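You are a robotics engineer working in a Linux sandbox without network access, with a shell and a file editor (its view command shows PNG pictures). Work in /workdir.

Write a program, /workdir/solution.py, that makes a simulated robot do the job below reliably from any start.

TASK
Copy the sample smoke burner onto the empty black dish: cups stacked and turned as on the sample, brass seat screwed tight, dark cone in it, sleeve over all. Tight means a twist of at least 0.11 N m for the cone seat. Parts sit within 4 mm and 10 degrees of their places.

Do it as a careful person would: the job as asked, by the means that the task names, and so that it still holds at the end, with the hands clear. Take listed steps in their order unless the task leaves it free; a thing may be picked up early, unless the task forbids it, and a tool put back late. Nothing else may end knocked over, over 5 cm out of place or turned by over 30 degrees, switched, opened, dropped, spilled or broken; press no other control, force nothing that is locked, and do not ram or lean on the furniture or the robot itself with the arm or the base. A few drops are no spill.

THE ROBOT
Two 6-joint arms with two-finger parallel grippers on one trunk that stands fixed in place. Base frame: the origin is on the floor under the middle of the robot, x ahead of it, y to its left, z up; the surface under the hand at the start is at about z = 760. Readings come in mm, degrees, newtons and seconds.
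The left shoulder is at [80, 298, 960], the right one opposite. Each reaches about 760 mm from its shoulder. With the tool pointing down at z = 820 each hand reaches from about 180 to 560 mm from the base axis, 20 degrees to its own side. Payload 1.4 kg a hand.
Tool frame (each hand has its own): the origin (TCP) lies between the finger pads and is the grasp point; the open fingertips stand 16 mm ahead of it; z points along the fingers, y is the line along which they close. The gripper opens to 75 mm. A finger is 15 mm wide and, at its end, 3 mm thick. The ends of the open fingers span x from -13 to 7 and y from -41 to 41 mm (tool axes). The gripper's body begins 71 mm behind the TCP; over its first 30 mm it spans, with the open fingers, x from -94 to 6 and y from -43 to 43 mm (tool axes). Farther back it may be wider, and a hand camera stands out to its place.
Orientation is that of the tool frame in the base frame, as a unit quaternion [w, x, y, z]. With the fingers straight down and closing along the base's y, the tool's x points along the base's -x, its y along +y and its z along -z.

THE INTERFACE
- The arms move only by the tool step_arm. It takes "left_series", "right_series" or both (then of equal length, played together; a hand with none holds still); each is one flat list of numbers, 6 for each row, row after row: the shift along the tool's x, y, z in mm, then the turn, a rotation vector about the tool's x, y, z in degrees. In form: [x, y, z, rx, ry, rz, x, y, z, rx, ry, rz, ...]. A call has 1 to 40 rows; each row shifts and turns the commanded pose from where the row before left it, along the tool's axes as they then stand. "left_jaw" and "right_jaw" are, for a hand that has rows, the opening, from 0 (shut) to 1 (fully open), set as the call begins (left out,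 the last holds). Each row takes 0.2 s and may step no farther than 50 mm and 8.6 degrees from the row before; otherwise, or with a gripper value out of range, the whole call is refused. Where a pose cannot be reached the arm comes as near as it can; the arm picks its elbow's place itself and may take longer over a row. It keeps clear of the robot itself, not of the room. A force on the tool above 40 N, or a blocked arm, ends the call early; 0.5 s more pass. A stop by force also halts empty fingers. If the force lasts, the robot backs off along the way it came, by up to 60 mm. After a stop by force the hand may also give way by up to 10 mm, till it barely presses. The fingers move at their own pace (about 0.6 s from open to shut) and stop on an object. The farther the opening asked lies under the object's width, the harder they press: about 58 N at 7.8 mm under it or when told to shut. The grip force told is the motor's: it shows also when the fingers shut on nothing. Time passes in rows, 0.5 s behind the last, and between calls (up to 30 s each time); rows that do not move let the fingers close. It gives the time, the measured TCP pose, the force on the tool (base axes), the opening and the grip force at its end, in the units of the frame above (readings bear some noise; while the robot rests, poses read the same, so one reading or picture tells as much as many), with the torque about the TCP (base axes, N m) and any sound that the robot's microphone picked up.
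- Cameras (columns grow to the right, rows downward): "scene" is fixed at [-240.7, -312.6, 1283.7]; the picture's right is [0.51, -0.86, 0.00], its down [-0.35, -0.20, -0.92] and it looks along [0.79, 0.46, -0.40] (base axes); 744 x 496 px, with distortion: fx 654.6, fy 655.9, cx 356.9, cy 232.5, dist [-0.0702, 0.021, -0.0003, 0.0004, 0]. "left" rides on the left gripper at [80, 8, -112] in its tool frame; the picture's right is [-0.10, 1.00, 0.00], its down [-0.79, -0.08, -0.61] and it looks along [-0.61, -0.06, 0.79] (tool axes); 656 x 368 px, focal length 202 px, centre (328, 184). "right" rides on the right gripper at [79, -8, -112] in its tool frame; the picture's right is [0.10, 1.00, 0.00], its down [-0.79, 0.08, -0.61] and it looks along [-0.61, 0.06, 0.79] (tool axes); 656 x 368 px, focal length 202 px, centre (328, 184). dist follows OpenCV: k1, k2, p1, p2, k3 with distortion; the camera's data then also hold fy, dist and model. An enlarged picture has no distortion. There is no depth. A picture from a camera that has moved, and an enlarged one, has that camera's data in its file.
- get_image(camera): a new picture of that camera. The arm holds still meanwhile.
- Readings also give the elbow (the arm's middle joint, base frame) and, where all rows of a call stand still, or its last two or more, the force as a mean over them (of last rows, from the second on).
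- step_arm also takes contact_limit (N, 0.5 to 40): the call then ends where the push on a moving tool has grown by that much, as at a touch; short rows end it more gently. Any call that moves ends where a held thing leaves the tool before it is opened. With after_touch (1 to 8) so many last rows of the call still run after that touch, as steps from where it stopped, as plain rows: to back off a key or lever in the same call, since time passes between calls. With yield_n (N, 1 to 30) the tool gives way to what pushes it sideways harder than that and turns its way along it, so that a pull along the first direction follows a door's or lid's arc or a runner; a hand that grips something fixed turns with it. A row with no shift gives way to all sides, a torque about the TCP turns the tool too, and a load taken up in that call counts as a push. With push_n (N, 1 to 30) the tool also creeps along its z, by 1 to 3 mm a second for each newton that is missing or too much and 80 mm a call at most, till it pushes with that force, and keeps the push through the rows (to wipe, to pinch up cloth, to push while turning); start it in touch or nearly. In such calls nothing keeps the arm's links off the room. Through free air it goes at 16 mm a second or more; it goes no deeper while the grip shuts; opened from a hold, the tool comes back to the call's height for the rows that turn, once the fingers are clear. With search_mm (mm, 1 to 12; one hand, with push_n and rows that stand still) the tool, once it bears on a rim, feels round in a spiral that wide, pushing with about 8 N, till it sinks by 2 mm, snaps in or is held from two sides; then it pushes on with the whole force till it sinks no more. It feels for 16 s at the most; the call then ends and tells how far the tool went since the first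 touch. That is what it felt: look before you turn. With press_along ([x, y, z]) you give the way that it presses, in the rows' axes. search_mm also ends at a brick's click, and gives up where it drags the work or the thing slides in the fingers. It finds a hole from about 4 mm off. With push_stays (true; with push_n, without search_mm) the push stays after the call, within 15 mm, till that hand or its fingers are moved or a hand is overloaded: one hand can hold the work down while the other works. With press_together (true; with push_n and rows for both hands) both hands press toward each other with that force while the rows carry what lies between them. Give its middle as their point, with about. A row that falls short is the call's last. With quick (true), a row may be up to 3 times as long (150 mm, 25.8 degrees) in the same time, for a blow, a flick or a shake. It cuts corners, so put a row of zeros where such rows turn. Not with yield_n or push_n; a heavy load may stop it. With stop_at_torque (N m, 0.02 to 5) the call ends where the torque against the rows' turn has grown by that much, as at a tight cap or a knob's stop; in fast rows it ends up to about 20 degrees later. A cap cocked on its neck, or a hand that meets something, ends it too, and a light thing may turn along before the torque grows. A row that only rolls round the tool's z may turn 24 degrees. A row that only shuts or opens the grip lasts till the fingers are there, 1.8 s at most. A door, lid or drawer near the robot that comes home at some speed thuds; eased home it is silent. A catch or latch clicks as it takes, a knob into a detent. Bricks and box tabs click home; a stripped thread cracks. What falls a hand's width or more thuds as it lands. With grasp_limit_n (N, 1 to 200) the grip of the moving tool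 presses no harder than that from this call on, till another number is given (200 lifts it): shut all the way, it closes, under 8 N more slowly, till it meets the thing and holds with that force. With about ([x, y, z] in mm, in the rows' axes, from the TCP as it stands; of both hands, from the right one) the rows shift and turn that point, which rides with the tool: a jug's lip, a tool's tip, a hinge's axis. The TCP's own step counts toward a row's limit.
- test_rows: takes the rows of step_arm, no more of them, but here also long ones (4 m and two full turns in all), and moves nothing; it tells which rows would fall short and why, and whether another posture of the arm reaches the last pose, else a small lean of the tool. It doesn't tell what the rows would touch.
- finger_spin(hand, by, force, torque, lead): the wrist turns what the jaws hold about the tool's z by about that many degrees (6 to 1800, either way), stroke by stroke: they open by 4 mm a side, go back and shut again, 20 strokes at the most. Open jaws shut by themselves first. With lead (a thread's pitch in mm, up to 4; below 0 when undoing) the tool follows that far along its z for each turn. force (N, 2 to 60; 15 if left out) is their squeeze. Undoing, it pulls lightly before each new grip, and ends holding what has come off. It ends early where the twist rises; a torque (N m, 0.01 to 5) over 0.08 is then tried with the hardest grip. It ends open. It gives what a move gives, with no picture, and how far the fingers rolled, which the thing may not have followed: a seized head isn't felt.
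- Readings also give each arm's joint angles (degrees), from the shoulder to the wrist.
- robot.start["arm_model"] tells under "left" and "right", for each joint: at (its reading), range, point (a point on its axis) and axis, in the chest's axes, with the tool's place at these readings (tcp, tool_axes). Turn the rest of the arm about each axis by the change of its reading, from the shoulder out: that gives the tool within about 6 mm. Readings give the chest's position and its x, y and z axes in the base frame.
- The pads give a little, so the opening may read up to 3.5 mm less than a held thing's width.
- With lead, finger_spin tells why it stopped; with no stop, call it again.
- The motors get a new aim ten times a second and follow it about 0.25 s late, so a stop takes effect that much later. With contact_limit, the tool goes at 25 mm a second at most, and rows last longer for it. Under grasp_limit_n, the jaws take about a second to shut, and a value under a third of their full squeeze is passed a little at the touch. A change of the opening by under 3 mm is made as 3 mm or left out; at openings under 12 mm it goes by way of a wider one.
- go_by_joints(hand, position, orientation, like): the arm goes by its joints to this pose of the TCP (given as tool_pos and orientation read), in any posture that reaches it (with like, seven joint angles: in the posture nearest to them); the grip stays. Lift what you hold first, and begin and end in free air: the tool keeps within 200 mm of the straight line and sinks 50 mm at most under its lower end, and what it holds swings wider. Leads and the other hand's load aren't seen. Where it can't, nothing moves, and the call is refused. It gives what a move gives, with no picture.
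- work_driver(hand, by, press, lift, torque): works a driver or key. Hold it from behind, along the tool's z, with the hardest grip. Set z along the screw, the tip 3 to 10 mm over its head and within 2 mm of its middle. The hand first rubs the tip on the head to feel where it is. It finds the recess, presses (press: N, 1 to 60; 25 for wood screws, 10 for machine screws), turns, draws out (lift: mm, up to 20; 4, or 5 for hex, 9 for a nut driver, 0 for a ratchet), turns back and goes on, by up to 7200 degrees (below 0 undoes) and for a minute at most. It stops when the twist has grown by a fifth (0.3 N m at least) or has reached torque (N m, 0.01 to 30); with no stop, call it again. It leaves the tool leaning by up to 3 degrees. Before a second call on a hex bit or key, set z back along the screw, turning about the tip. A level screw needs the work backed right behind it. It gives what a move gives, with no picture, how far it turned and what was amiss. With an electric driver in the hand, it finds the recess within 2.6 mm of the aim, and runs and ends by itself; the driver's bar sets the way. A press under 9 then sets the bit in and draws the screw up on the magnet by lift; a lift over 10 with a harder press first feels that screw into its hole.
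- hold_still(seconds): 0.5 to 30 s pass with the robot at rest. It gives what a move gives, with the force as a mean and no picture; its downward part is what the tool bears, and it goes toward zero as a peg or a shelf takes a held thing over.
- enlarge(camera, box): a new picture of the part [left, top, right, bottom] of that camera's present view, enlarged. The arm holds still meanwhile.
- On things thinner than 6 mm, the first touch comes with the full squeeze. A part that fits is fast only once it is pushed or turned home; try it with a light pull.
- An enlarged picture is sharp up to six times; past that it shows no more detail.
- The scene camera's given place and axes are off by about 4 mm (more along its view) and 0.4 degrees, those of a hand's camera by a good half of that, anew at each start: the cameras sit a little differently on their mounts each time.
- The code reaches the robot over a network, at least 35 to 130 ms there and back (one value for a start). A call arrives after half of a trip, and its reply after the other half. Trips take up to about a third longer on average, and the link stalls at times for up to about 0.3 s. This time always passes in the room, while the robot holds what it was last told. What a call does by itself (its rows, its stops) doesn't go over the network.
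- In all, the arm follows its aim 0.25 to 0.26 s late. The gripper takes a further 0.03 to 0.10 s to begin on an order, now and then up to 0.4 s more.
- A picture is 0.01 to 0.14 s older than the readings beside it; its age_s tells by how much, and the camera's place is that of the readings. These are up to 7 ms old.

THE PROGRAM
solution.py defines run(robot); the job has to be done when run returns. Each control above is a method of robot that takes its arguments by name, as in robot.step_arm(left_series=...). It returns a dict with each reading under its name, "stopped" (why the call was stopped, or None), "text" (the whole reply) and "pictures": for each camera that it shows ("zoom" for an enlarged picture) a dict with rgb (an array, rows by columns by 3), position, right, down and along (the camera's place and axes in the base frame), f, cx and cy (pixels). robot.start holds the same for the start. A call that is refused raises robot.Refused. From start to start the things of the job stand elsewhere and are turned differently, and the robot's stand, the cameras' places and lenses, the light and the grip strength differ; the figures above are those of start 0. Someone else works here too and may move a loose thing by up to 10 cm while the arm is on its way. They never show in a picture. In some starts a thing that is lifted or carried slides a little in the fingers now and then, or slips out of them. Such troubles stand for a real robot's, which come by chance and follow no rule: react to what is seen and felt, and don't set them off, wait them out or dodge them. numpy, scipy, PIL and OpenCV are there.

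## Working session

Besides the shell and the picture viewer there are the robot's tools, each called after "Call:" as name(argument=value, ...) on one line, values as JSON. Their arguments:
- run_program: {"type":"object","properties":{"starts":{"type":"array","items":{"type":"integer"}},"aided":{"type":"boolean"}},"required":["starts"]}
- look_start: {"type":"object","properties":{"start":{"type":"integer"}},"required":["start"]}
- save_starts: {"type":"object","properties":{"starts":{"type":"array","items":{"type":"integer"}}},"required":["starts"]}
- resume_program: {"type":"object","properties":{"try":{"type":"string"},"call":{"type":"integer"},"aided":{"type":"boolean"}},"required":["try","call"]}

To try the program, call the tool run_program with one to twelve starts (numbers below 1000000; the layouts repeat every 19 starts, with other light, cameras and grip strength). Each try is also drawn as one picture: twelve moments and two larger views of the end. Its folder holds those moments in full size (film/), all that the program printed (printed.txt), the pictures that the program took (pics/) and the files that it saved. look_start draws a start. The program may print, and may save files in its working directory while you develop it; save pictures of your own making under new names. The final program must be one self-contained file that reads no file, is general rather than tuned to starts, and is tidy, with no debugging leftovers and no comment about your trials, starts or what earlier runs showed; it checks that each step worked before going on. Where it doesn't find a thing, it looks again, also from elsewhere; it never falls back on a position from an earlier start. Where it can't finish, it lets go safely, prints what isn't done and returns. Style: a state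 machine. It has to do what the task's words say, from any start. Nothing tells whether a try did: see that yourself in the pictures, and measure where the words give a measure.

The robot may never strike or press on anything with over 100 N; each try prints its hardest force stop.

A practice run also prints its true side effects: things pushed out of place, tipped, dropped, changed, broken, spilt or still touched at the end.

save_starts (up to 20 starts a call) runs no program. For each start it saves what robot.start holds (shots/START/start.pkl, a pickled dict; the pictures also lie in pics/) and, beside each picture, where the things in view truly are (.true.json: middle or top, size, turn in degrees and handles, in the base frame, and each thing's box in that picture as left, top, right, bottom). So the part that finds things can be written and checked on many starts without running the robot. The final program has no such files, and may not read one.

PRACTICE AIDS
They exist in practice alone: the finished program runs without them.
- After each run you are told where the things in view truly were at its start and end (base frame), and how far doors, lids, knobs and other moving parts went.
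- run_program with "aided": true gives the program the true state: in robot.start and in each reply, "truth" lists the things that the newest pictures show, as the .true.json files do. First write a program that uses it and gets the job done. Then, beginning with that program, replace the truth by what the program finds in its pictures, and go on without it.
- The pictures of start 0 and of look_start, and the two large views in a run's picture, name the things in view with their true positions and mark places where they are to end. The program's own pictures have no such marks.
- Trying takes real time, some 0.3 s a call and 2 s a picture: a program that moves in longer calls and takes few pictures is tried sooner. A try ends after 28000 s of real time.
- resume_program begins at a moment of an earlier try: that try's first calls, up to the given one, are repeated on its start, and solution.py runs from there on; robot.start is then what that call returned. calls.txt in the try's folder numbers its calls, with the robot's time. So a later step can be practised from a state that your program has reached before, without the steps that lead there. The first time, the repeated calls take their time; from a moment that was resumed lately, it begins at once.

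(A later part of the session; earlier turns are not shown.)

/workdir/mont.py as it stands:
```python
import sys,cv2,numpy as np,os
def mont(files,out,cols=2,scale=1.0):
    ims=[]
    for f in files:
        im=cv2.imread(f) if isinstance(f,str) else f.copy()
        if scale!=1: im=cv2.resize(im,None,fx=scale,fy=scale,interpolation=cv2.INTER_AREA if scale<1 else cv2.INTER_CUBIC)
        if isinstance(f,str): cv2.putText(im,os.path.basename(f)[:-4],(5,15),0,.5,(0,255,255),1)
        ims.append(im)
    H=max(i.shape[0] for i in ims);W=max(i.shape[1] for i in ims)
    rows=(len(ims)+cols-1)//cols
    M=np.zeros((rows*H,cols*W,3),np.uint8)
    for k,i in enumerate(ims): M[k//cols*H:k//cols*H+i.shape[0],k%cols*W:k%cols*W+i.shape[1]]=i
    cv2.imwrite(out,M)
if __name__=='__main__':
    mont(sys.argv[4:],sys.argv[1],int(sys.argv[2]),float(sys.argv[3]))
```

View /workdir/v/a.png

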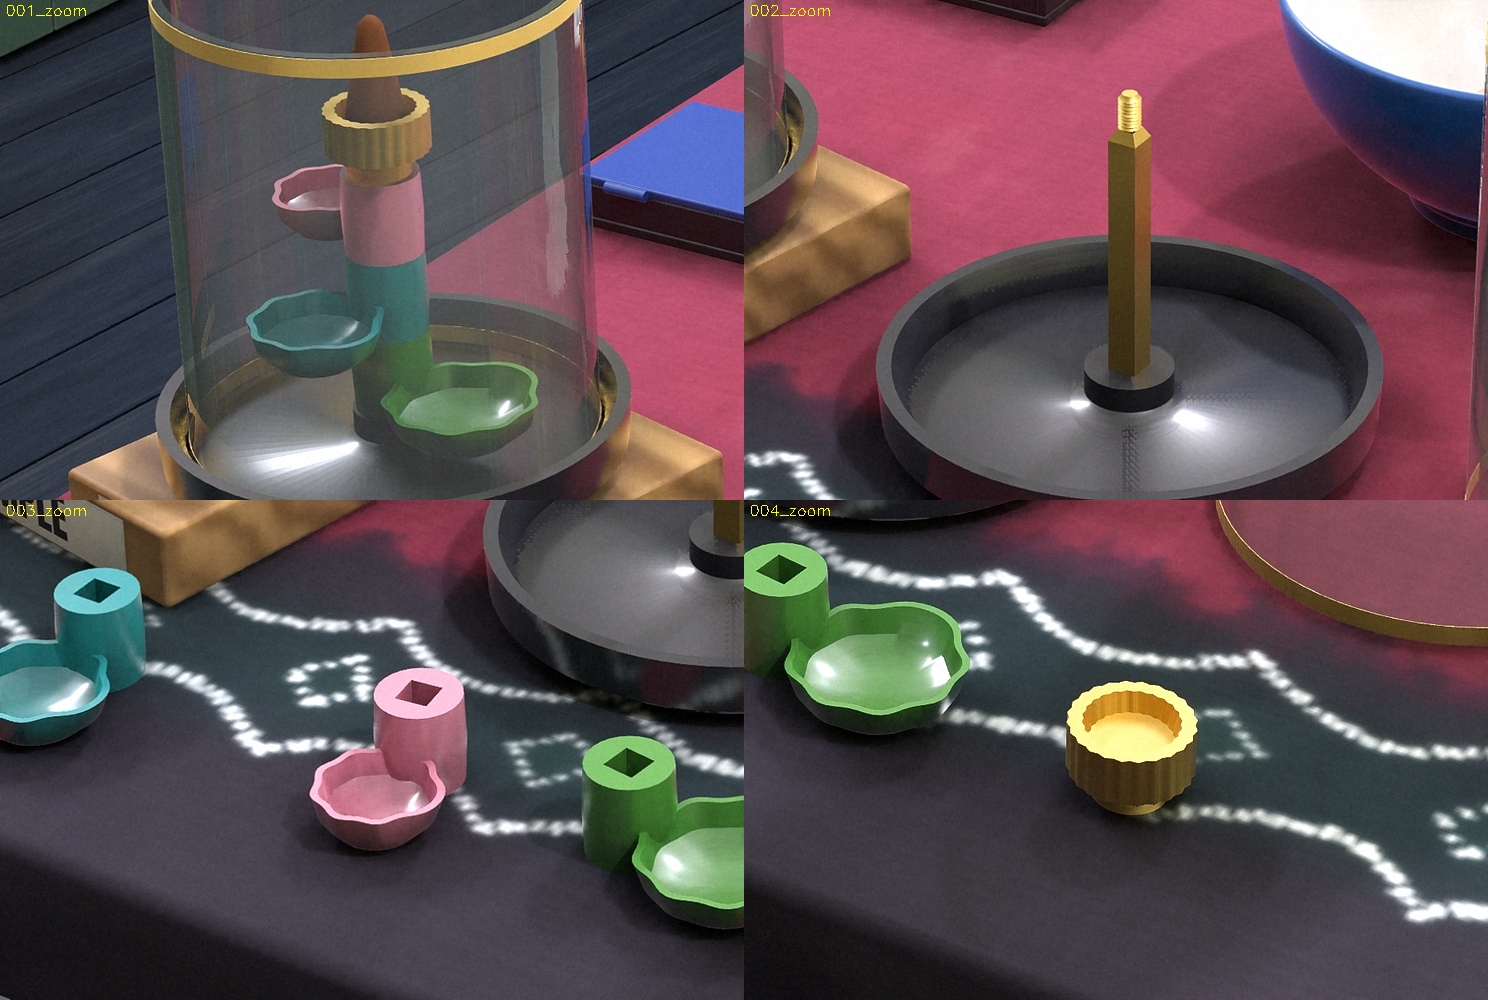

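View /workdir/v/b.png

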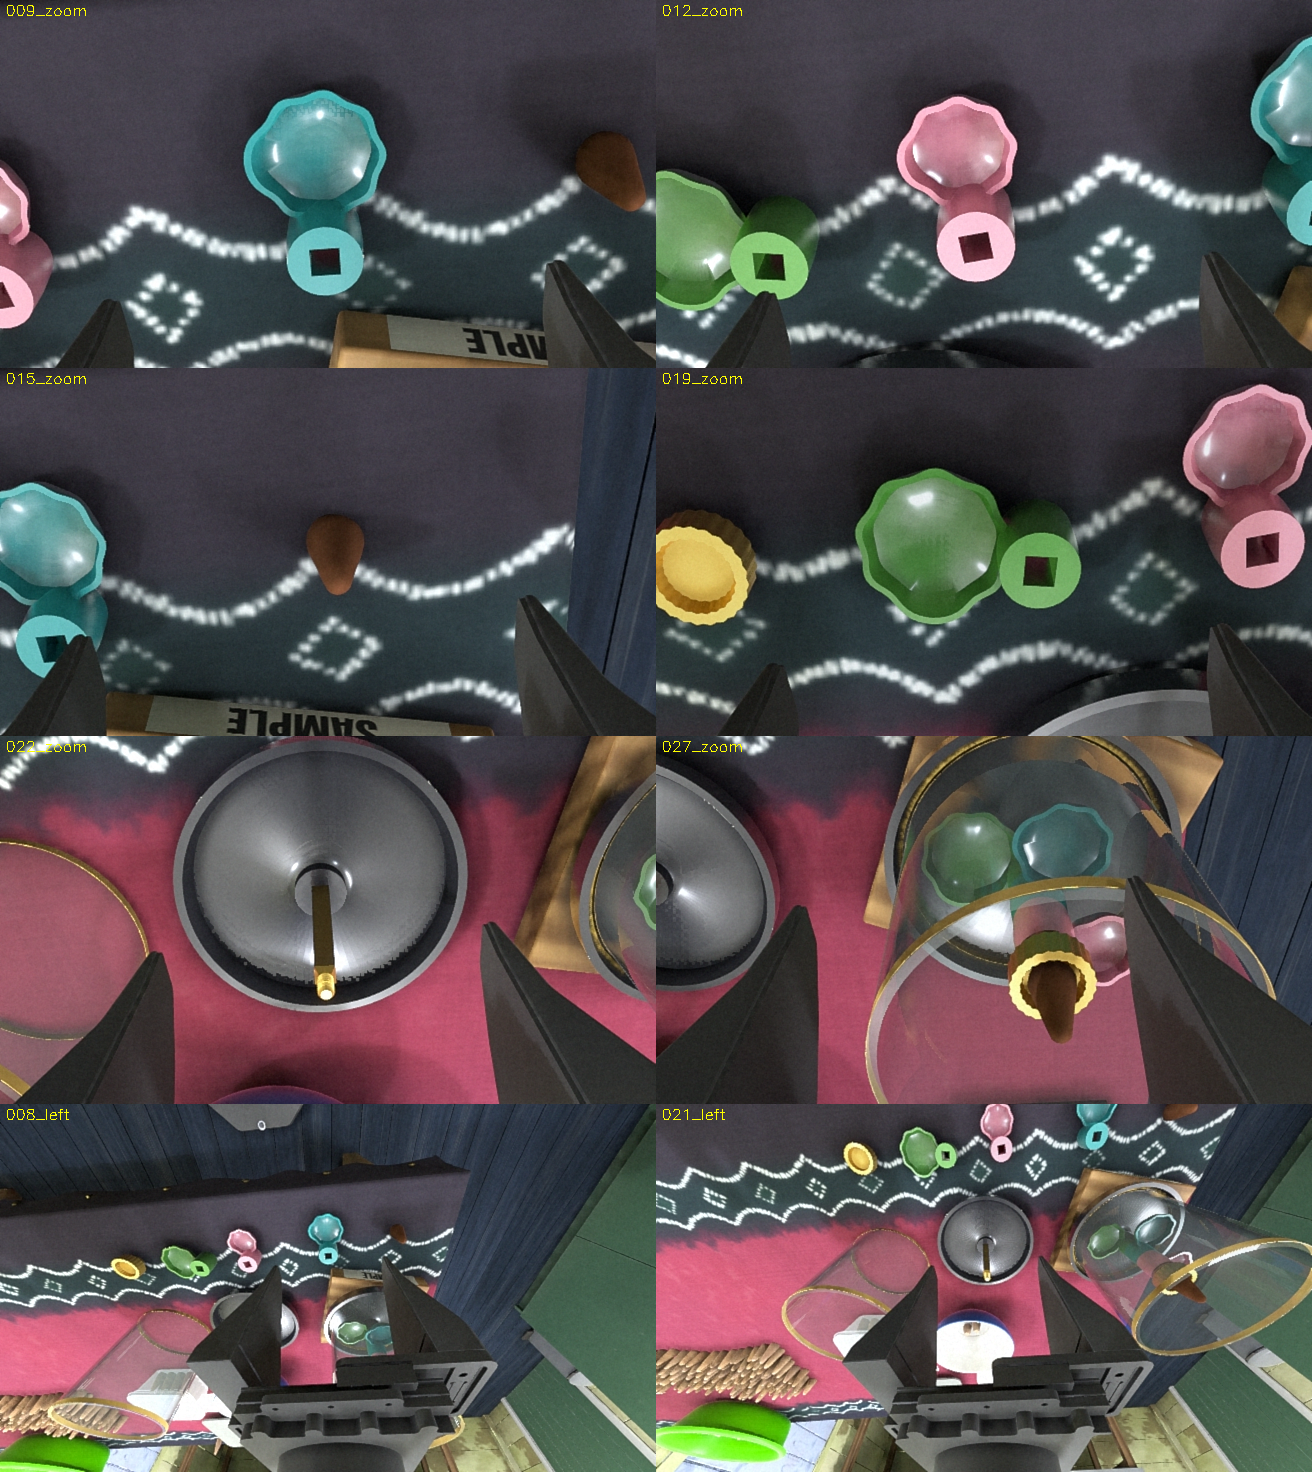

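```bash
cd /workdir
cat > kin.py <<'E'
import numpy as np
from scipy.spatial.transform import Rotation as Rot

def rot(v):
    return Rot.from_rotvec(v).as_matrix()
def rot_z(deg):
    return rot([0, 0, np.radians(deg)])
def pose(R=np.eye(3), p=(0, 0, 0)):
    T = np.eye(4); T[:3, :3] = R; T[:3, 3] = p
    return T
def inv(T):
    return pose(T[:3, :3].T, -T[:3, :3].T @ T[:3, 3])
def tool_R(yaw, tilt=0.0):
    """Fingers down; yaw 0 closes along base y; tilt>0 leans the fingertips away from the camera side."""
    return rot_z(yaw) @ rot([0, -np.radians(tilt), 0]) @ np.diag([-1.0, 1, -1])
def read_pose(r, h):
    w, x, y, z = r[h + '_orientation']
    return pose(Rot.from_quat([x, y, z, w]).as_matrix(), r[h + '_tool_pos'])
J = [0, 1, 3, 4, 5, 6]
class Kin:
    def __init__(self, start, h):
        m = start['arm_model'][h]
        self.chest = pose(np.array(start['chest axes']).T, start['chest position'])
        self.at = np.array(m['at'])[J]; self.range = np.array(m['range'])[J]
        self.point = np.array(m['point'])[J]; self.axis = np.array(m['axis'])[J]
        self.axis /= np.linalg.norm(self.axis, axis=1)[:, None]
        R = np.array(m['tool_axes']).T
        u, _, vt = np.linalg.svd(R)
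        self.home = pose(u @ vt, m['tcp'])
    def frames(self, q):
        T = self.chest; out = []
        for a, p, d in zip(self.axis, self.point, np.radians(np.asarray(q) - self.at)):
            out.append((T[:3, :3] @ p + T[:3, 3], T[:3, :3] @ a))
            R = rot(a * d); T = T @ pose(R, p - R @ p)
        return T @ self.home, out
    def fk(self, q): return self.frames(q)[0]
    def jac(self, q):
        T, fr = self.frames(q)
        return T, np.array([np.r_[np.cross(a, T[:3, 3] - p), a] for p, a in fr]).T
    def ik(self, G, q=None):
        q = np.array(self.at if q is None else q, float)
        for _ in range(60):
            T, Jm = self.jac(q)
            e = np.r_[G[:3, 3] - T[:3, 3], Rot.from_matrix(G[:3, :3] @ T[:3, :3].T).as_rotvec()]
            W = np.diag([1, 1, 1, 200, 200, 200.]); A = W @ Jm
            d = np.linalg.solve(A.T @ A + 25 * np.eye(6), A.T @ W @ e)
            q = q + np.degrees(d) * min(1, .3 / (np.abs(d).max() + 1e-9))
            if np.linalg.norm(W @ e) < .05: break
        ok = np.linalg.norm(W @ e) < .5
        return q, (min((q - self.range[:, 0]).min(), (self.range[:, 1] - q).min()) if ok else -99)
E
cat > t0.py <<'E'
from kin import *
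import pickle
np.set_printoptions(precision=2,suppress=True,linewidth=150)
for s in (0,5):
  d=pickle.load(open(f'shots/{s}/start.pkl','rb'))
  for h in ('left','right'):
    k=Kin(d,h)
    T,fr=k.frames([0,0,90,90,90,0])
    print(h,T[:3,3],T[:3,:3].round(3).tolist())
    for p,a in fr: print('   ',p,a)
k=Kin(d,'left')
print(k.fk([26.7,48.2,47.4,83.9,90.1,26.8])[:3,3], [434.5, 89.4, 930.7])
for z in (780,870,900,1040):
  for tilt in (0,10,20,30,45):
    out=[]
    for yaw in (0,45,90):
        ok=[r for r in range(100,700,10) if k.ik(pose(tool_R(yaw,tilt),[60+r,300,z]))[1]>2]
        out.append((min(ok),max(ok)) if ok else None)
    print(z,tilt,out)
E
python3 t0.py
```

```text
left [ 280.94  299.98 1043.55] [[-1.0, 0.0, 0.0], [0.0, 1.0, -0.0], [-0.0, -0.0, -1.0]]
    [ 59.9 300.  918.9] [ 0.  0. -1.]
    [ 79.91 300.01 959.8 ] [0. 1. 0.]
    [  79.89  300.01 1223.81] [ 0.  1. -0.]
    [ 324.89  300.   1283.83] [ 0.  1. -0.]
    [ 364.43  299.99 1209.83] [ 1. -0. -0.]
    [ 324.91  300.01 1174.53] [-0.  0.  1.]
right [ 280.91 -300.   1043.46] [[-1.0, -0.0, 0.0], [-0.0, 1.0, -0.0], [-0.0, -0.0, -1.0]]
    [  59.9 -300.   918.9] [0. 0. 1.]
    [  79.9  -299.94  959.8 ] [-0.  1.  0.]
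    [  79.92 -300.02 1223.85] [-0.  1.  0.]
    [ 324.84 -299.94 1283.84] [-0.  1.  0.]
    [ 364.4  -300.03 1209.78] [-1. -0. -0.]
    [ 324.91 -300.   1174.53] [ 0. -0. -1.]
left [ 280.9   299.94 1043.7 ] [[-1.0, -0.0, -0.0], [-0.0, 1.0, -0.0], [0.0, -0.0, -1.0]]
    [ 59.9 300.  919.1] [ 0.  0. -1.]
    [ 79.87 299.96 960.  ] [-0.  1.  0.]
    [  79.92  300.02 1224.05] [-0.  1. -0.]
    [ 324.95  300.03 1284.  ] [-0.  1. -0.]
    [ 364.45  299.97 1209.93] [ 1.  0. -0.]
    [ 324.96  299.98 1174.69] [0. 0. 1.]
right [ 280.9  -300.06 1043.7 ] [[-1.0, -0.0, -0.0], [-0.0, 1.0, -0.0], [0.0, -0.0, -1.0]]
    [  59.9 -300.   919.1] [0. 0. 1.]
    [  79.9  -299.96  960.  ] [0. 1. 0.]
    [  79.91 -299.96 1223.98] [0. 1. 0.]
    [ 324.85 -299.94 1284.01] [0. 1. 0.]
    [ 364.36 -299.97 1209.97] [-1.  0. -0.]
    [ 324.87 -300.05 1174.71] [-0. -0. -1.]
[434.66  89.57 931.05] [434.5, 89.4, 930.7]
780 0 [(100, 480), (100, 500), (100, 530)]
780 10 [(100, 530), (100, 530), (100, 530)]
780 20 [(140, 570), (120, 560), (100, 530)]
780 30 [(190, 610), (150, 590), (110, 520)]
780 45 [(250, 670), (170, 630), (260, 510)]
870 0 [(100, 460), (100, 470), (100, 500)]
870 10 [(100, 510), (100, 510), (100, 500)]
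870 20 [(100, 550), (100, 540), (100, 500)]
870 30 [(100, 590), (100, 570), (110, 490)]
870 45 [(130, 660), (100, 610), (260, 470)]
900 0 [(100, 440), (100, 460), (100, 490)]
900 10 [(100, 500), (100, 490), (100, 490)]
900 20 [(100, 540), (100, 530), (100, 480)]
900 30 [(100, 590), (100, 560), (110, 480)]
900 45 [(120, 650), (100, 610), (260, 450)]
1040 0 [None, None, None]
1040 10 [(150, 360), (180, 340), None]
1040 20 [(110, 450), (150, 420), None]
1040 30 [(100, 510), (140, 480), None]
1040 45 [(100, 590), (160, 540), None]
```

```bash
cd /workdir; df -h . | tail -1; cat > devbase.py <<'E'
import pickle, time
class Rec:
    def __init__(s, robot):
        s.r = robot; s.start = robot.start; s.Refused = robot.Refused; s.log = [('start', {}, s.strip(robot.start))]
    def strip(s, r):
        d = dict(r); d['pictures'] = {c: {k: v for k, v in p.items() if k != 'rgb'} for c, p in r.get('pictures', {}).items()}
        return d
    def __getattr__(s, n):
        def f(**k):
            r = getattr(s.r, n)(**k); s.log.append((n, k, s.strip(r))); return r
        return f
    def save(s): pickle.dump(s.log, open('log.pkl', 'wb'))
E
cat > devmove.py <<'E'
np.set_printoptions(precision=2,suppress=True,linewidth=150)
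class Dev:
    def __init__(s, robot):
        s.r = robot; s.last = robot.start; s.kin = {h: Kin(robot.start, h) for h in ('left', 'right')}
        s.cmd = {h: read_pose(s.last, h) for h in ('left', 'right')}
    def T(s, h): return read_pose(s.last, h)
    def rows(s, A, B, mm=25, deg=7):
        rv = Rot.from_matrix(A[:3, :3].T @ B[:3, :3]).as_rotvec(); d = B[:3, 3] - A[:3, 3]
        n = int(max(np.linalg.norm(d) / mm, np.degrees(np.linalg.norm(rv)) / deg)) + 1
        return [float(x) for i in range(n) for x in np.r_[(A[:3, :3] @ rot(rv * i / n)).T @ d / n, np.degrees(rv) / n]]
    def move(s, h, G, mm=25, deg=7, still=1, jaw=None, **k):
        q, m = s.kin[h].ik(G)
        if m < 0: print('unreachable', G[:3, 3], q); return None
        rows = s.rows(s.cmd[h], G, mm, deg) + [0.] * (6 * still)
        if jaw is not None: k[h + '_jaw'] = jaw
        for i in range(0, len(rows), 240):
            s.last = s.r.step_arm(**{h + '_series': rows[i:i + 240]}, **k)
            if s.last['stopped']: print('STOP', s.last['stopped']); s.cmd[h] = s.T(h); return s.last
        s.cmd[h] = G
        return s.last
    def err(s, h):
        T = s.T(h); G = s.cmd[h]
        return np.r_[T[:3, 3] - G[:3, 3], np.degrees(Rot.from_matrix(T[:3, :3] @ G[:3, :3].T).as_rotvec())]
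    def zoom(s, cam, u, v, z):
        W, H = (744, 496) if cam == 'scene' else (656, 368)
        w, h = W / z / 2, H / z / 2
        u = min(max(u, w), W - w); v = min(max(v, h), H - h)
        return s.r.enlarge(camera=cam, box=[int(round(x)) for x in (u - w, v - h, u + w, v + h)])
def proj(pic, P):
    d = np.array(P) - pic['position']
    return pic['cx'] + pic['f'] * (d @ pic['right']) / (d @ pic['along']), pic['cy'] + pic['f'] * (d @ pic['down']) / (d @ pic['along'])
def run(robot):
    r = Rec(robot)
    try: main(r, Dev(r))
    finally: r.save()
E
cat > e1.py <<'E'
def main(r, D):
    sc = r.start['pictures']['scene']
    h = 'right'
    D.move('left', pose(tool_R(0), [260, 400, 1010]))
    P = np.array([300, -400, 1000.])
    D.move(h, pose(tool_R(0), P))
    P = np.array([330, -420, 850.])
    for yaw, jaw in ((0, 1), (0, .3), (90, .3), (-90, .3), (-90, 0)):
        D.move(h, pose(tool_R(yaw), P), jaw=jaw, still=4)
        print(yaw, D.err(h), D.last['right_finger_gap'])
        D.zoom('scene', *proj(sc, P + [0, 0, 130]), 1.7)
        D.zoom('scene', *proj(sc, P + [0, 0, 25]), 5)
        x = D.zoom(h, 328, 184, 3)
    print(x['text'])
    print(r.get_image(camera=h)['text'])
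    # fine positioning
    G = pose(tool_R(0, 20), [400, -420, 880.]); D.move(h, G, still=3)
    print('base', D.err(h))
    for ax in range(3):
        for st in (.5, .5, .5, .5, 1, 1, -.5, -.5, -.5, -.5, -1, -1):
            G = G.copy(); G[ax, 3] += st; D.move(h, G, still=0)
            print(ax, st, D.T(h)[:3, 3], D.err(h), D.last['right_ft_force'], D.last['right_torque'])
E
cat kin.py devbase.py devmove.py e1.py > solution.py
```

```text
/dev/vda        252G  1.5G   80G   2% /
```

Call:
run_program(starts=[13], aided=true)

```text
start 13: the program ran to its end; ended at 53 s after 60 calls; force stops 0; side effects: none; picture: runs/004_start13/film.png
truly, at the start (base frame, mm): burner dish middle [450.0, 48.0, 809.0], turned -90.0 degrees; large leaf cup middle [305.0, -5.0, 772.0], turned -168.0 degrees; medium leaf cup middle [315.0, 190.0, 772.0], turned -144.0 degrees; small leaf cup middle [413.0, -269.0, 772.0], turned -92.0 degrees; backflow cone middle [307.0, 77.0, 776.0], turned 31.0 degrees; wind sleeve middle [454.0, -113.0, 830.0], turned 93.0 degrees; cone seat middle [308.0, -134.0, 769.0], turned -9.0 degrees; sample burner middle [475.0, 201.0, 846.0], turned -88.0 degrees; broken cone middle [599.0, 9.0, 781.0], turned 140.0 degrees; incense cone middle [632.0, -432.0, 782.0], turned 30.0 degrees; reject bowl middle [605.0, 0.0, 794.0], turned 90.0 degrees; incense cone middle [635.0, -453.0, 778.0], turned -112.0 degrees; incense cone middle [639.0, -473.0, 776.0], turned 80.0 degrees; incense cone middle [639.0, -494.0, 778.0], turned -111.0 degrees; incense cone middle [650.0, -434.0, 782.0], turned -28.0 degrees; incense cone middle [579.0, -206.0, 783.0], turned -150.0 degrees
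truly, at the end (base frame, mm): burner dish middle [450.0, 48.0, 809.0], turned -90.0 degrees; large leaf cup middle [305.0, -5.0, 772.0], turned -168.0 degrees; medium leaf cup middle [315.0, 190.0, 772.0], turned -144.0 degrees; small leaf cup middle [413.0, -269.0, 772.0], turned -92.0 degrees; backflow cone middle [307.0, 77.0, 776.0], turned 31.0 degrees; wind sleeve middle [454.0, -113.0, 830.0], turned 93.0 degrees; cone seat middle [308.0, -134.0, 769.0], turned -9.0 degrees; incense cone middle [632.0, -432.0, 782.0], turned 30.0 degrees; incense cone middle [635.0, -453.0, 778.0], turned -112.0 degrees; incense cone middle [639.0, -473.0, 776.0], turned 80.0 degrees; incense cone middle [650.0, -434.0, 782.0], turned -28.0 degrees; incense cone middle [639.0, -494.0, 778.0], turned -111.0 degrees; incense cone middle [654.0, -452.0, 781.0], turned 46.0 degrees; incense cone middle [644.0, -514.0, 776.0], turned -44.0 degrees; incense cone middle [661.0, -471.0, 780.0], turned 33.0 degrees; incense cone middle [579.0, -206.0, 783.0], turned -150.0 degrees
0.5 [ 399.2 -420.5  878.7] [-0.8  -1.   -1.3   0.02  0.3  -0.11] [1.1, -0.5, -0.1] [0.01, 0.02, 0.03]
1 0.5 [ 399.4 -419.9  878.9] [-0.6  -0.9  -1.1   0.02  0.3  -0.11] [1.4, -1.3, 0.3] [-0.01, 0.04, 0.02]
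1 0.5 [ 399.4 -420.   879. ] [-0.6  -1.5  -1.    0.02  0.3  -0.11] [0.2, -1.1, -1.1] [-0.05, 0.01, 0.06]
1 0.5 [ 399.9 -418.7  879.4] [-0.1  -0.7  -0.6   0.11  0.19  0.02] [1.7, -0.6, 0.2] [0.02, 0.03, 0.02]
1 1 [ 400.  -418.4  879.4] [ 0.   -1.4  -0.6   0.11  0.19  0.02] [-0.2, -0.9, 0.0] [-0.03, -0.02, 0.02]
1 1 [ 399.2 -416.8  879. ] [-0.8  -0.8  -1.    0.23  0.3   0.04] [2.1, -1.7, -0.4] [0.02, 0.01, 0.02]
1 -0.5 [ 398.7 -416.9  878.5] [-1.3  -0.4  -1.5   0.23  0.3   0.04] [1.2, -0.1, -0.5] [0.02, 0.03, 0.0]
1 -0.5 [ 398.2 -417.8  878.4] [-1.8  -0.8  -1.6   0.13  0.3  -0.09] [1.0, -1.1, 1.1] [0.03, 0.0, 0.0]
1 -0.5 [ 398.3 -417.6  878.4] [-1.7  -0.1  -1.6   0.25  0.3  -0.07] [0.9, -0.3, -0.2] [0.0, -0.01, 0.01]
1 -0.5 [ 398.4 -417.9  878.3] [-1.6   0.1  -1.7   0.25  0.3  -0.07] [0.5, 0.9, 0.0] [0.02, 0.01, -0.01]
1 -1 [ 399.  -418.9  878.8] [-1.    0.1  -1.2   0.13  0.19 -0.09] [0.2, 0.8, -0.6] [-0.03, -0.03, -0.02]
1 -1 [ 399.  -418.9  878.9] [-1.    1.1  -1.1   0.13  0.19 -0.09] [-0.4, 0.6, 0.1] [-0.01, -0.01, 0.0]
2 0.5 [ 400.4 -419.6  880.4] [ 0.4   0.4  -0.1   0.    0.08  0.  ] [-1.8, 0.9, -1.4] [-0.02, -0.03, -0.02]
2 0.5 [ 400.4 -419.8  880.5] [ 0.4   0.2  -0.5   0.    0.08  0.  ] [-0.3, 0.9, 0.2] [-0.01, -0.01, -0.02]
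2 0.5 [ 400.4 -419.9  881.6] [ 0.4   0.1   0.1   0.02  0.08 -0.11] [-1.7, 0.1, -0.5] [-0.01, -0.05, -0.01]
2 0.5 [ 400.5 -419.9  881.5] [ 0.5   0.1  -0.5   0.02  0.08 -0.11] [-0.7, 0.7, -1.1] [-0.02, -0.06, -0.02]
2 1 [ 401.2 -419.7  882.5] [ 1.2   0.3  -0.5   0.    0.08  0.  ] [-1.5, 1.0, -0.6] [0.01, -0.03, 0.02]
2 1 [ 400.2 -419.9  882.4] [ 0.2   0.1  -1.6   0.02  0.08 -0.11] [-0.3, 0.0, -0.9] [-0.03, -0.02, -0.01]
2 -0.5 [ 400.2 -420.3  882.6] [ 0.2  -0.3  -0.9   0.02  0.08 -0.11] [4.7, -1.0, -0.2] [0.04, 0.07, -0.05]
2 -0.5 [ 400.1 -420.2  882.4] [ 0.1  -0.2  -0.6   0.02  0.08 -0.11] [0.7, -0.4, -0.3] [0.05, -0.03, 0.02]
2 -0.5 [ 400.3 -420.3  882.3] [ 0.3  -0.3  -0.2   0.02  0.08 -0.11] [1.2, 0.3, 0.8] [0.02, 0.03, -0.03]
2 -0.5 [ 400.2 -420.3  882.3] [ 0.2  -0.3   0.3   0.02  0.08 -0.11] [1.2, -0.9, -0.5] [0.0, 0.0, -0.03]
2 -1 [ 400.6 -419.8  881.8] [ 0.6   0.2   0.8   0.   -0.04  0.  ] [0.1, 0.3, 1.6] [0.01, 0.03, 0.0]
2 -1 [ 400.8 -419.7  881.3] [ 0.8   0.3   1.3  -0.11 -0.15 -0.02] [0.7, -0.5, -0.1] [0.02, 0.01, 0.0]
```

```bash
cd /workdir; R=runs/004_start13; ls $R $R/pics | grep -v json | tr '\n' ' '; head -42 $R/printed.txt | cut -c1-250; P=$R/pics; F=($P/*zoom.png); python3 mont.py v/a.png 2 1 ${F[3]} ${F[4]} ${F[6]} ${F[7]} ${F[9]} ${F[10]}; python3 mont.py v/b.png 2 1 ${F[2]} ${F[5]} ${F[14]} ${F[13]}
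```

```text
runs/004_start13: calls.txt film film.png log.pkl pics printed.txt solution.py  runs/004_start13/pics: 000_left.png 000_right.png 000_scene.png 005_zoom.png 006_zoom.png 007_zoom.png 009_zoom.png 010_zoom.png 011_zoom.png 014_zoom.png 015_zoom.png 016_zoom.png 019_zoom.png 020_zoom.png 021_zoom.png 023_zoom.png 024_zoom.png 025_zoom.png 026_right.png 0 [ 1.1  -0.1   1.1  -0.46 -0.23  0.  ] 75.0
0 [ 0.9   0.1   0.5  -0.23 -0.11  0.  ] 22.1
90 [-0.5  -0.2  -0.1   0.    0.16 -0.32] 22.1
-90 [-0.1   0.    0.3  -0.    0.16  0.32] 22.1
-90 [-0.3   0.3  -0.3  -0.    0.16  0.16] 0.0
3.01 times; it has an f, cx and cy of its own
taken
base [-3.6  -1.3  -3.7   0.31  0.89 -0.41]
0 0.5 [ 396.4 -421.3  876.4] [-4.1  -1.3  -3.6   0.31  0.89 -0.41] [0.6, -0.3, -0.3] [-0.03, 0.01, -0.04]
0 0.5 [ 397.7 -421.4  877.3] [-3.3  -1.4  -2.7   0.17  0.55 -0.32] [-0.9, 0.4, -0.6] [-0.04, 0.03, -0.02]
0 0.5 [ 399.7 -422.1  879.1] [-1.8  -2.1  -0.9   0.15  0.3  -0.21] [-1.0, 0.5, -0.3] [-0.04, -0.01, -0.06]
0 0.5 [ 400.1 -421.7  879.3] [-1.9  -1.7  -0.7   0.15  0.3  -0.21] [-1.2, 0.7, -1.3] [-0.04, -0.05, 0.02]
0 1 [ 400.9 -421.4  879.7] [-2.1  -1.4  -0.3   0.04  0.19 -0.23] [-1.3, 0.1, -0.5] [0.01, 0.0, 0.01]
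0 1 [ 403.5 -421.8  881.4] [-0.5  -1.8   1.4  -0.11 -0.04 -0.02] [-2.1, 0.2, 0.5] [-0.02, -0.02, 0.02]
0 -0.5 [ 403.4 -422.   881.5] [-0.1  -2.    1.5  -0.09 -0.04 -0.13] [-0.8, 1.3, -0.4] [-0.01, 0.02, 0.02]
0 -0.5 [ 403.2 -422.4  881.4] [ 0.2  -2.4   1.4  -0.09 -0.15 -0.13] [0.2, 0.5, -0.3] [-0.06, -0.03, -0.06]
0 -0.5 [ 402.7 -421.9  880.7] [ 0.2  -1.9   0.7   0.02 -0.04 -0.11] [1.0, -0.6, 0.4] [-0.02, 0.05, 0.0]
0 -0.5 [ 402.2 -422.7  880.8] [ 0.2  -2.7   0.8   0.02 -0.04 -0.11] [-0.1, 0.3, 0.3] [-0.04, -0.02, -0.01]
0 -1 [ 399.4 -422.1  879.3] [-1.6  -2.1  -0.7   0.06  0.3  -0.34] [6.3, -1.8, 0.4] [0.1, 0.06, -0.03]
0 -1 [ 398.7 -421.   878.9] [-1.3  -1.   -1.1   0.13  0.42 -0.09] [1.0, -1.1, -0.5] [-0.01, 0.03, -0.04]
1 0.5 [ 399.2 -420.5  878.7] [-0.8  -1.   -1.3   0.02  0.3  -0.11] [1.1, -0.5, -0.1] [0.01, 0.02, 0.03]
1 0.5 [ 399.4 -419.9  878.9] [-0.6  -0.9  -1.1   0.02  0.3  -0.11] [1.4, -1.3, 0.3] [-0.01, 0.04, 0.02]
1 0.5 [ 399.4 -420.   879. ] [-0.6  -1.5  -1.    0.02  0.3  -0.11] [0.2, -1.1, -1.1] [-0.05, 0.01, 0.06]
1 0.5 [ 399.9 -418.7  879.4] [-0.1  -0.7  -0.6   0.11  0.19  0.02] [1.7, -0.6, 0.2] [0.02, 0.03, 0.02]
1 1 [ 400.  -418.4  879.4] [ 0.   -1.4  -0.6   0.11  0.19  0.02] [-0.2, -0.9, 0.0] [-0.03, -0.02, 0.02]
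1 1 [ 399.2 -416.8  879. ] [-0.8  -0.8  -1.    0.23  0.3   0.04] [2.1, -1.7, -0.4] [0.02, 0.01, 0.02]
1 -0.5 [ 398.7 -416.9  878.5] [-1.3  -0.4  -1.5   0.23  0.3   0.04] [1.2, -0.1, -0.5] [0.02, 0.03, 0.0]
1 -0.5 [ 398.2 -417.8  878.4] [-1.8  -0.8  -1.6   0.13  0.3  -0.09] [1.0, -1.1, 1.1] [0.03, 0.0, 0.0]
1 -0.5 [ 398.3 -417.6  878.4] [-1.7  -0.1  -1.6   0.25  0.3  -0.07] [0.9, -0.3, -0.2] [0.0, -0.01, 0.01]
1 -0.5 [ 398.4 -417.9  878.3] [-1.6   0.1  -1.7   0.25  0.3  -0.07] [0.5, 0.9, 0.0] [0.02, 0.01, -0.01]
1 -1 [ 399.  -418.9  878.8] [-1.    0.1  -1.2   0.13  0.19 -0.09] [0.2, 0.8, -0.6] [-0.03, -0.03, -0.02]
1 -1 [ 399.  -418.9  878.9] [-1.    1.1  -1.1   0.13  0.19 -0.09] [-0.4, 0.6, 0.1] [-0.01, -0.01, 0.0]
2 0.5 [ 400.4 -419.6  880.4] [ 0.4   0.4  -0.1   0.    0.08  0.  ] [-1.8, 0.9, -1.4] [-0.02, -0.03, -0.02]
2 0.5 [ 400.4 -419.8  880.5] [ 0.4   0.2  -0.5   0.    0.08  0.  ] [-0.3, 0.9, 0.2] [-0.01, -0.01, -0.02]
2 0.5 [ 400.4 -419.9  881.6] [ 0.4   0.1   0.1   0.02  0.08 -0.11] [-1.7, 0.1, -0.5] [-0.01, -0.05, -0.01]
2 0.5 [ 400.5 -419.9  881.5] [ 0.5   0.1  -0.5   0.02  0.08 -0.11] [-0.7, 0.7, -1.1] [-0.02, -0.06, -0.02]
2 1 [ 401.2 -419.7  882.5] [ 1.2   0.3  -0.5   0.    0.08  0.  ] [-1.5, 1.0, -0.6] [0.01, -0.03, 0.02]
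2 1 [ 400.2 -419.9  882.4] [ 0.2   0.1  -1.6   0.02  0.08 -0.11] [-0.3, 0.0, -0.9] [-0.03, -0.02, -0.01]
2 -0.5 [ 400.2 -420.3  882.6] [ 0.2  -0.3  -0.9   0.02  0.08 -0.11] [4.7, -1.0, -0.2] [0.04, 0.07, -0.05]
2 -0.5 [ 400.1 -420.2  882.4] [ 0.1  -0.2  -0.6   0.02  0.08 -0.11] [0.7, -0.4, -0.3] [0.05, -0.03, 0.02]
2 -0.5 [ 400.3 -420.3  882.3] [ 0.3  -0.3  -0.2   0.02  0.08 -0.11] [1.2, 0.3, 0.8] [0.02, 0.03, -0.03]
2 -0.5 [ 400.2 -420.3  882.3] [ 0.2  -0.3   0.3   0.02  0.08 -0.11] [1.2, -0.9, -0.5] [0.0, 0.0, -0.03]
```

View /workdir/v/a.png

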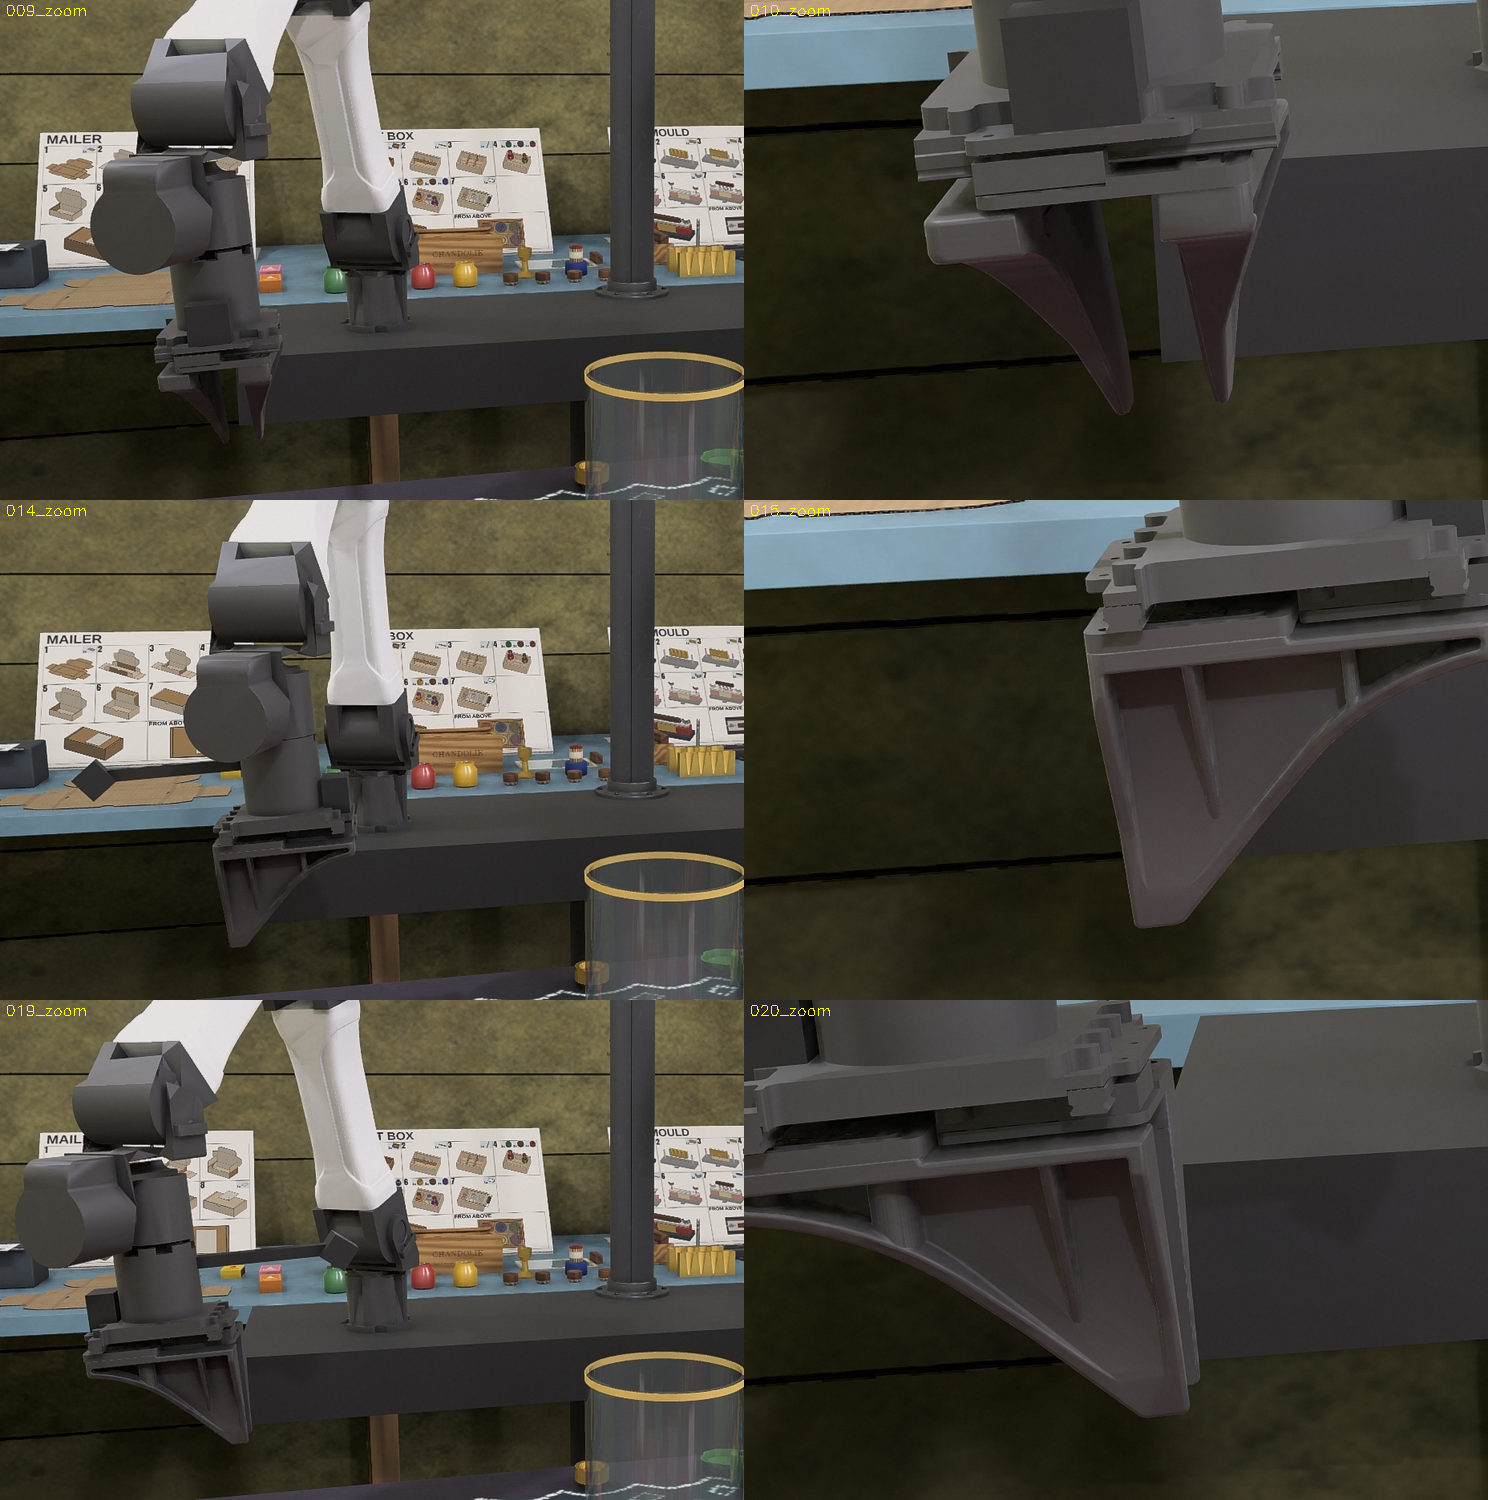

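View /workdir/v/b.png

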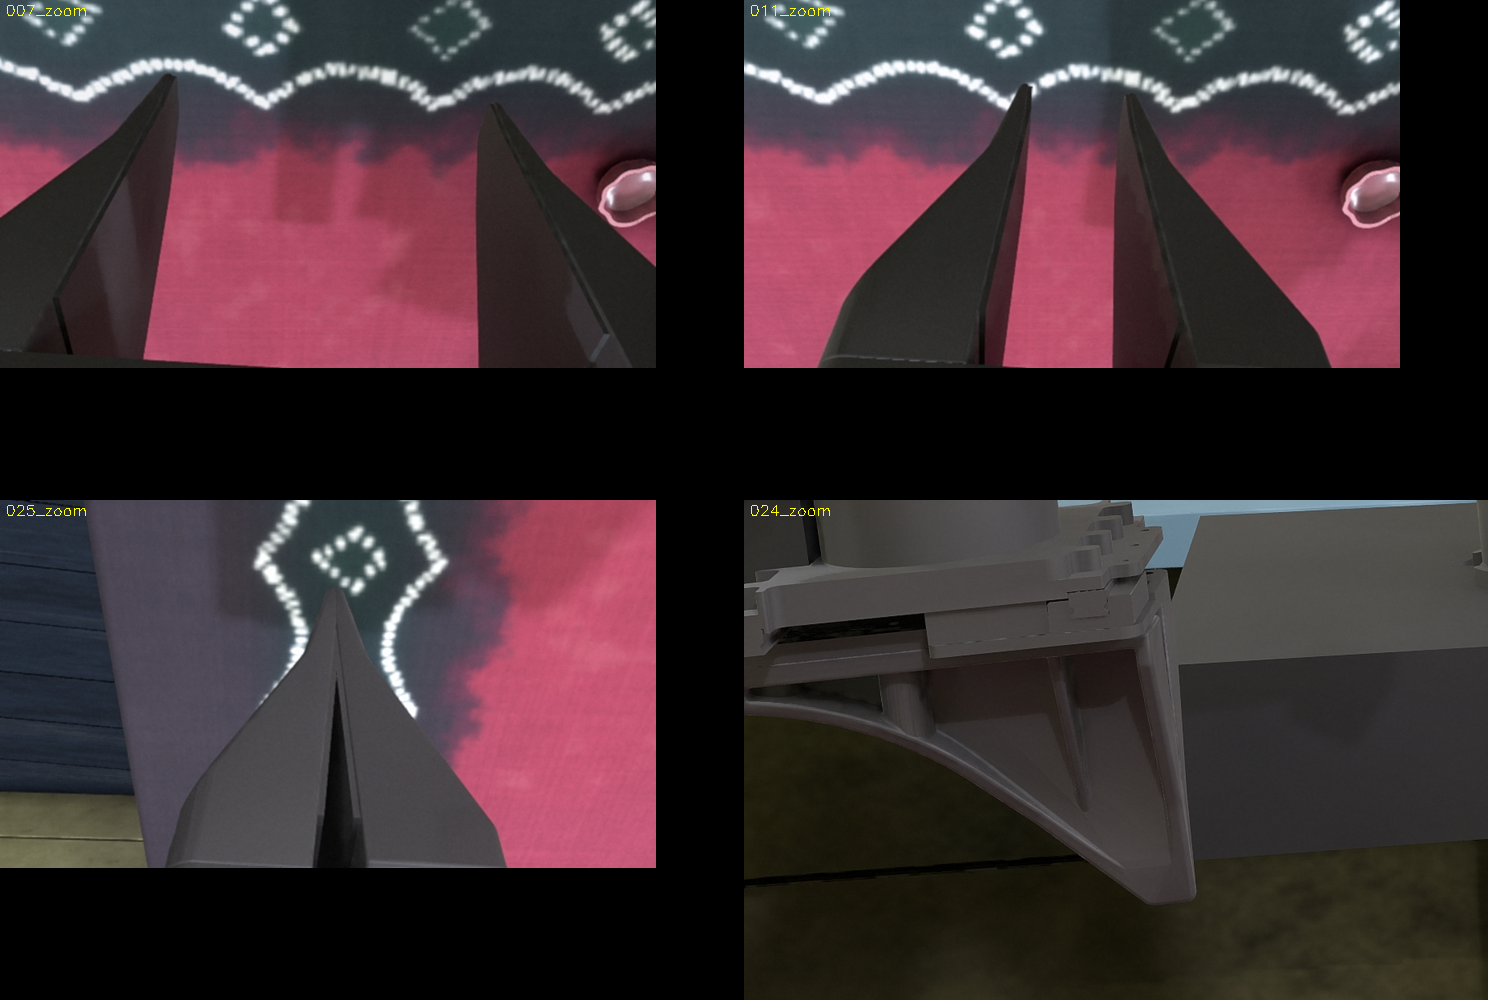

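```bash
cd /workdir
cat > dv.py <<'E'
import cv2, json, glob, pickle, numpy as np
from kin import *
np.set_printoptions(precision=2,suppress=True,linewidth=170)
def load(png):
    d=json.load(open(png[:-4]+'.json')); d={k:(np.array(v) if isinstance(v,list) else v) for k,v in d.items()}
    d['rgb']=cv2.imread(png)[:,:,::-1].copy(); d['file']=png; return d
def camT(p):
    R=np.array([p['right'],p['down'],p['along']]).T; u,_,vt=np.linalg.svd(R); return pose(u@vt,p['position'])
def crop(png,box,k,out):
    im=cv2.imread(png)[box[1]:box[3],box[0]:box[2]]
    im=cv2.resize(im,None,fx=k,fy=k,interpolation=cv2.INTER_CUBIC)
    for x in range((box[0]+19)//20*20,box[2],20):
        X=int((x-box[0]+.5)*k); cv2.line(im,(X,0),(X,8),(0,255,255)); cv2.putText(im,str(x),(X-12,20),0,.35,(0,255,255))
    for y in range((box[1]+19)//20*20,box[3],20):
        Y=int((y-box[1]+.5)*k); cv2.line(im,(0,Y),(8,Y),(0,255,255)); cv2.putText(im,str(y),(10,Y+4),0,.35,(0,255,255))
    if out: cv2.imwrite(out,im)
    return im
E
cat > e2.py <<'E'
def main(r, D):
    sc = r.start['pictures']['scene']
    T = {t['name']: t for t in r.start['truth']}
    def look(h, P, z):
        pic = r.get_image(camera=h)['pictures'][h]
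        D.zoom(h, *proj(pic, P), z)
    for n in ['burner dish', 'large leaf cup', 'medium leaf cup', 'small leaf cup', 'cone seat', 'backflow cone', 'wind sleeve']:
        D.zoom('scene', *proj(sc, T[n]['centre']), 3.5 if n=='wind sleeve' else 6)
    rng = np.random.default_rng(int(T['burner dish']['centre'][0]))
    dish = np.array(T['burner dish']['centre'])
    for h, sg in (('left', 1), ('right', -1)):
        o = 'right' if h == 'left' else 'left'
        D.move(o, pose(tool_R(0, 10), [D.T(o)[0, 3], D.T(o)[1, 3], 1000]))
        D.move(o, pose(tool_R(0, 10), [250, -sg * 400, 1000]))
        D.move(h, pose(tool_R(0, 10), [D.T(h)[0, 3], D.T(h)[1, 3], 1000]))
        n = 0
        while n < 12:
            P = np.array([rng.uniform(dish[0] - 200, dish[0]), dish[1] + sg * rng.uniform(-60, 200), rng.uniform(965, 1000)])
            az = np.degrees(np.arctan2(P[1] - sg * 300, P[0] - 60))
            G = pose(tool_R(az + rng.uniform(-70, 70), rng.uniform(0, 30)), P)
            if D.kin[h].ik(G)[1] < 4: continue
            A = D.cmd[h]
            from scipy.spatial.transform import Slerp
            mids = Slerp([0, 1], Rot.from_matrix([A[:3, :3], G[:3, :3]]))([.25, .5, .75]).as_matrix()
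            if any(D.kin[h].ik(pose(R, A[:3, 3] * (1 - t) + t * P))[1] < 2 for R, t in zip(mids, (.25, .5, .75))): continue
            D.move(h, G, still=3); n += 1
            look(h, dish, 2.5)
E
cat kin.py devbase.py devmove.py e2.py > solution.py
```

```text
(no output)
```

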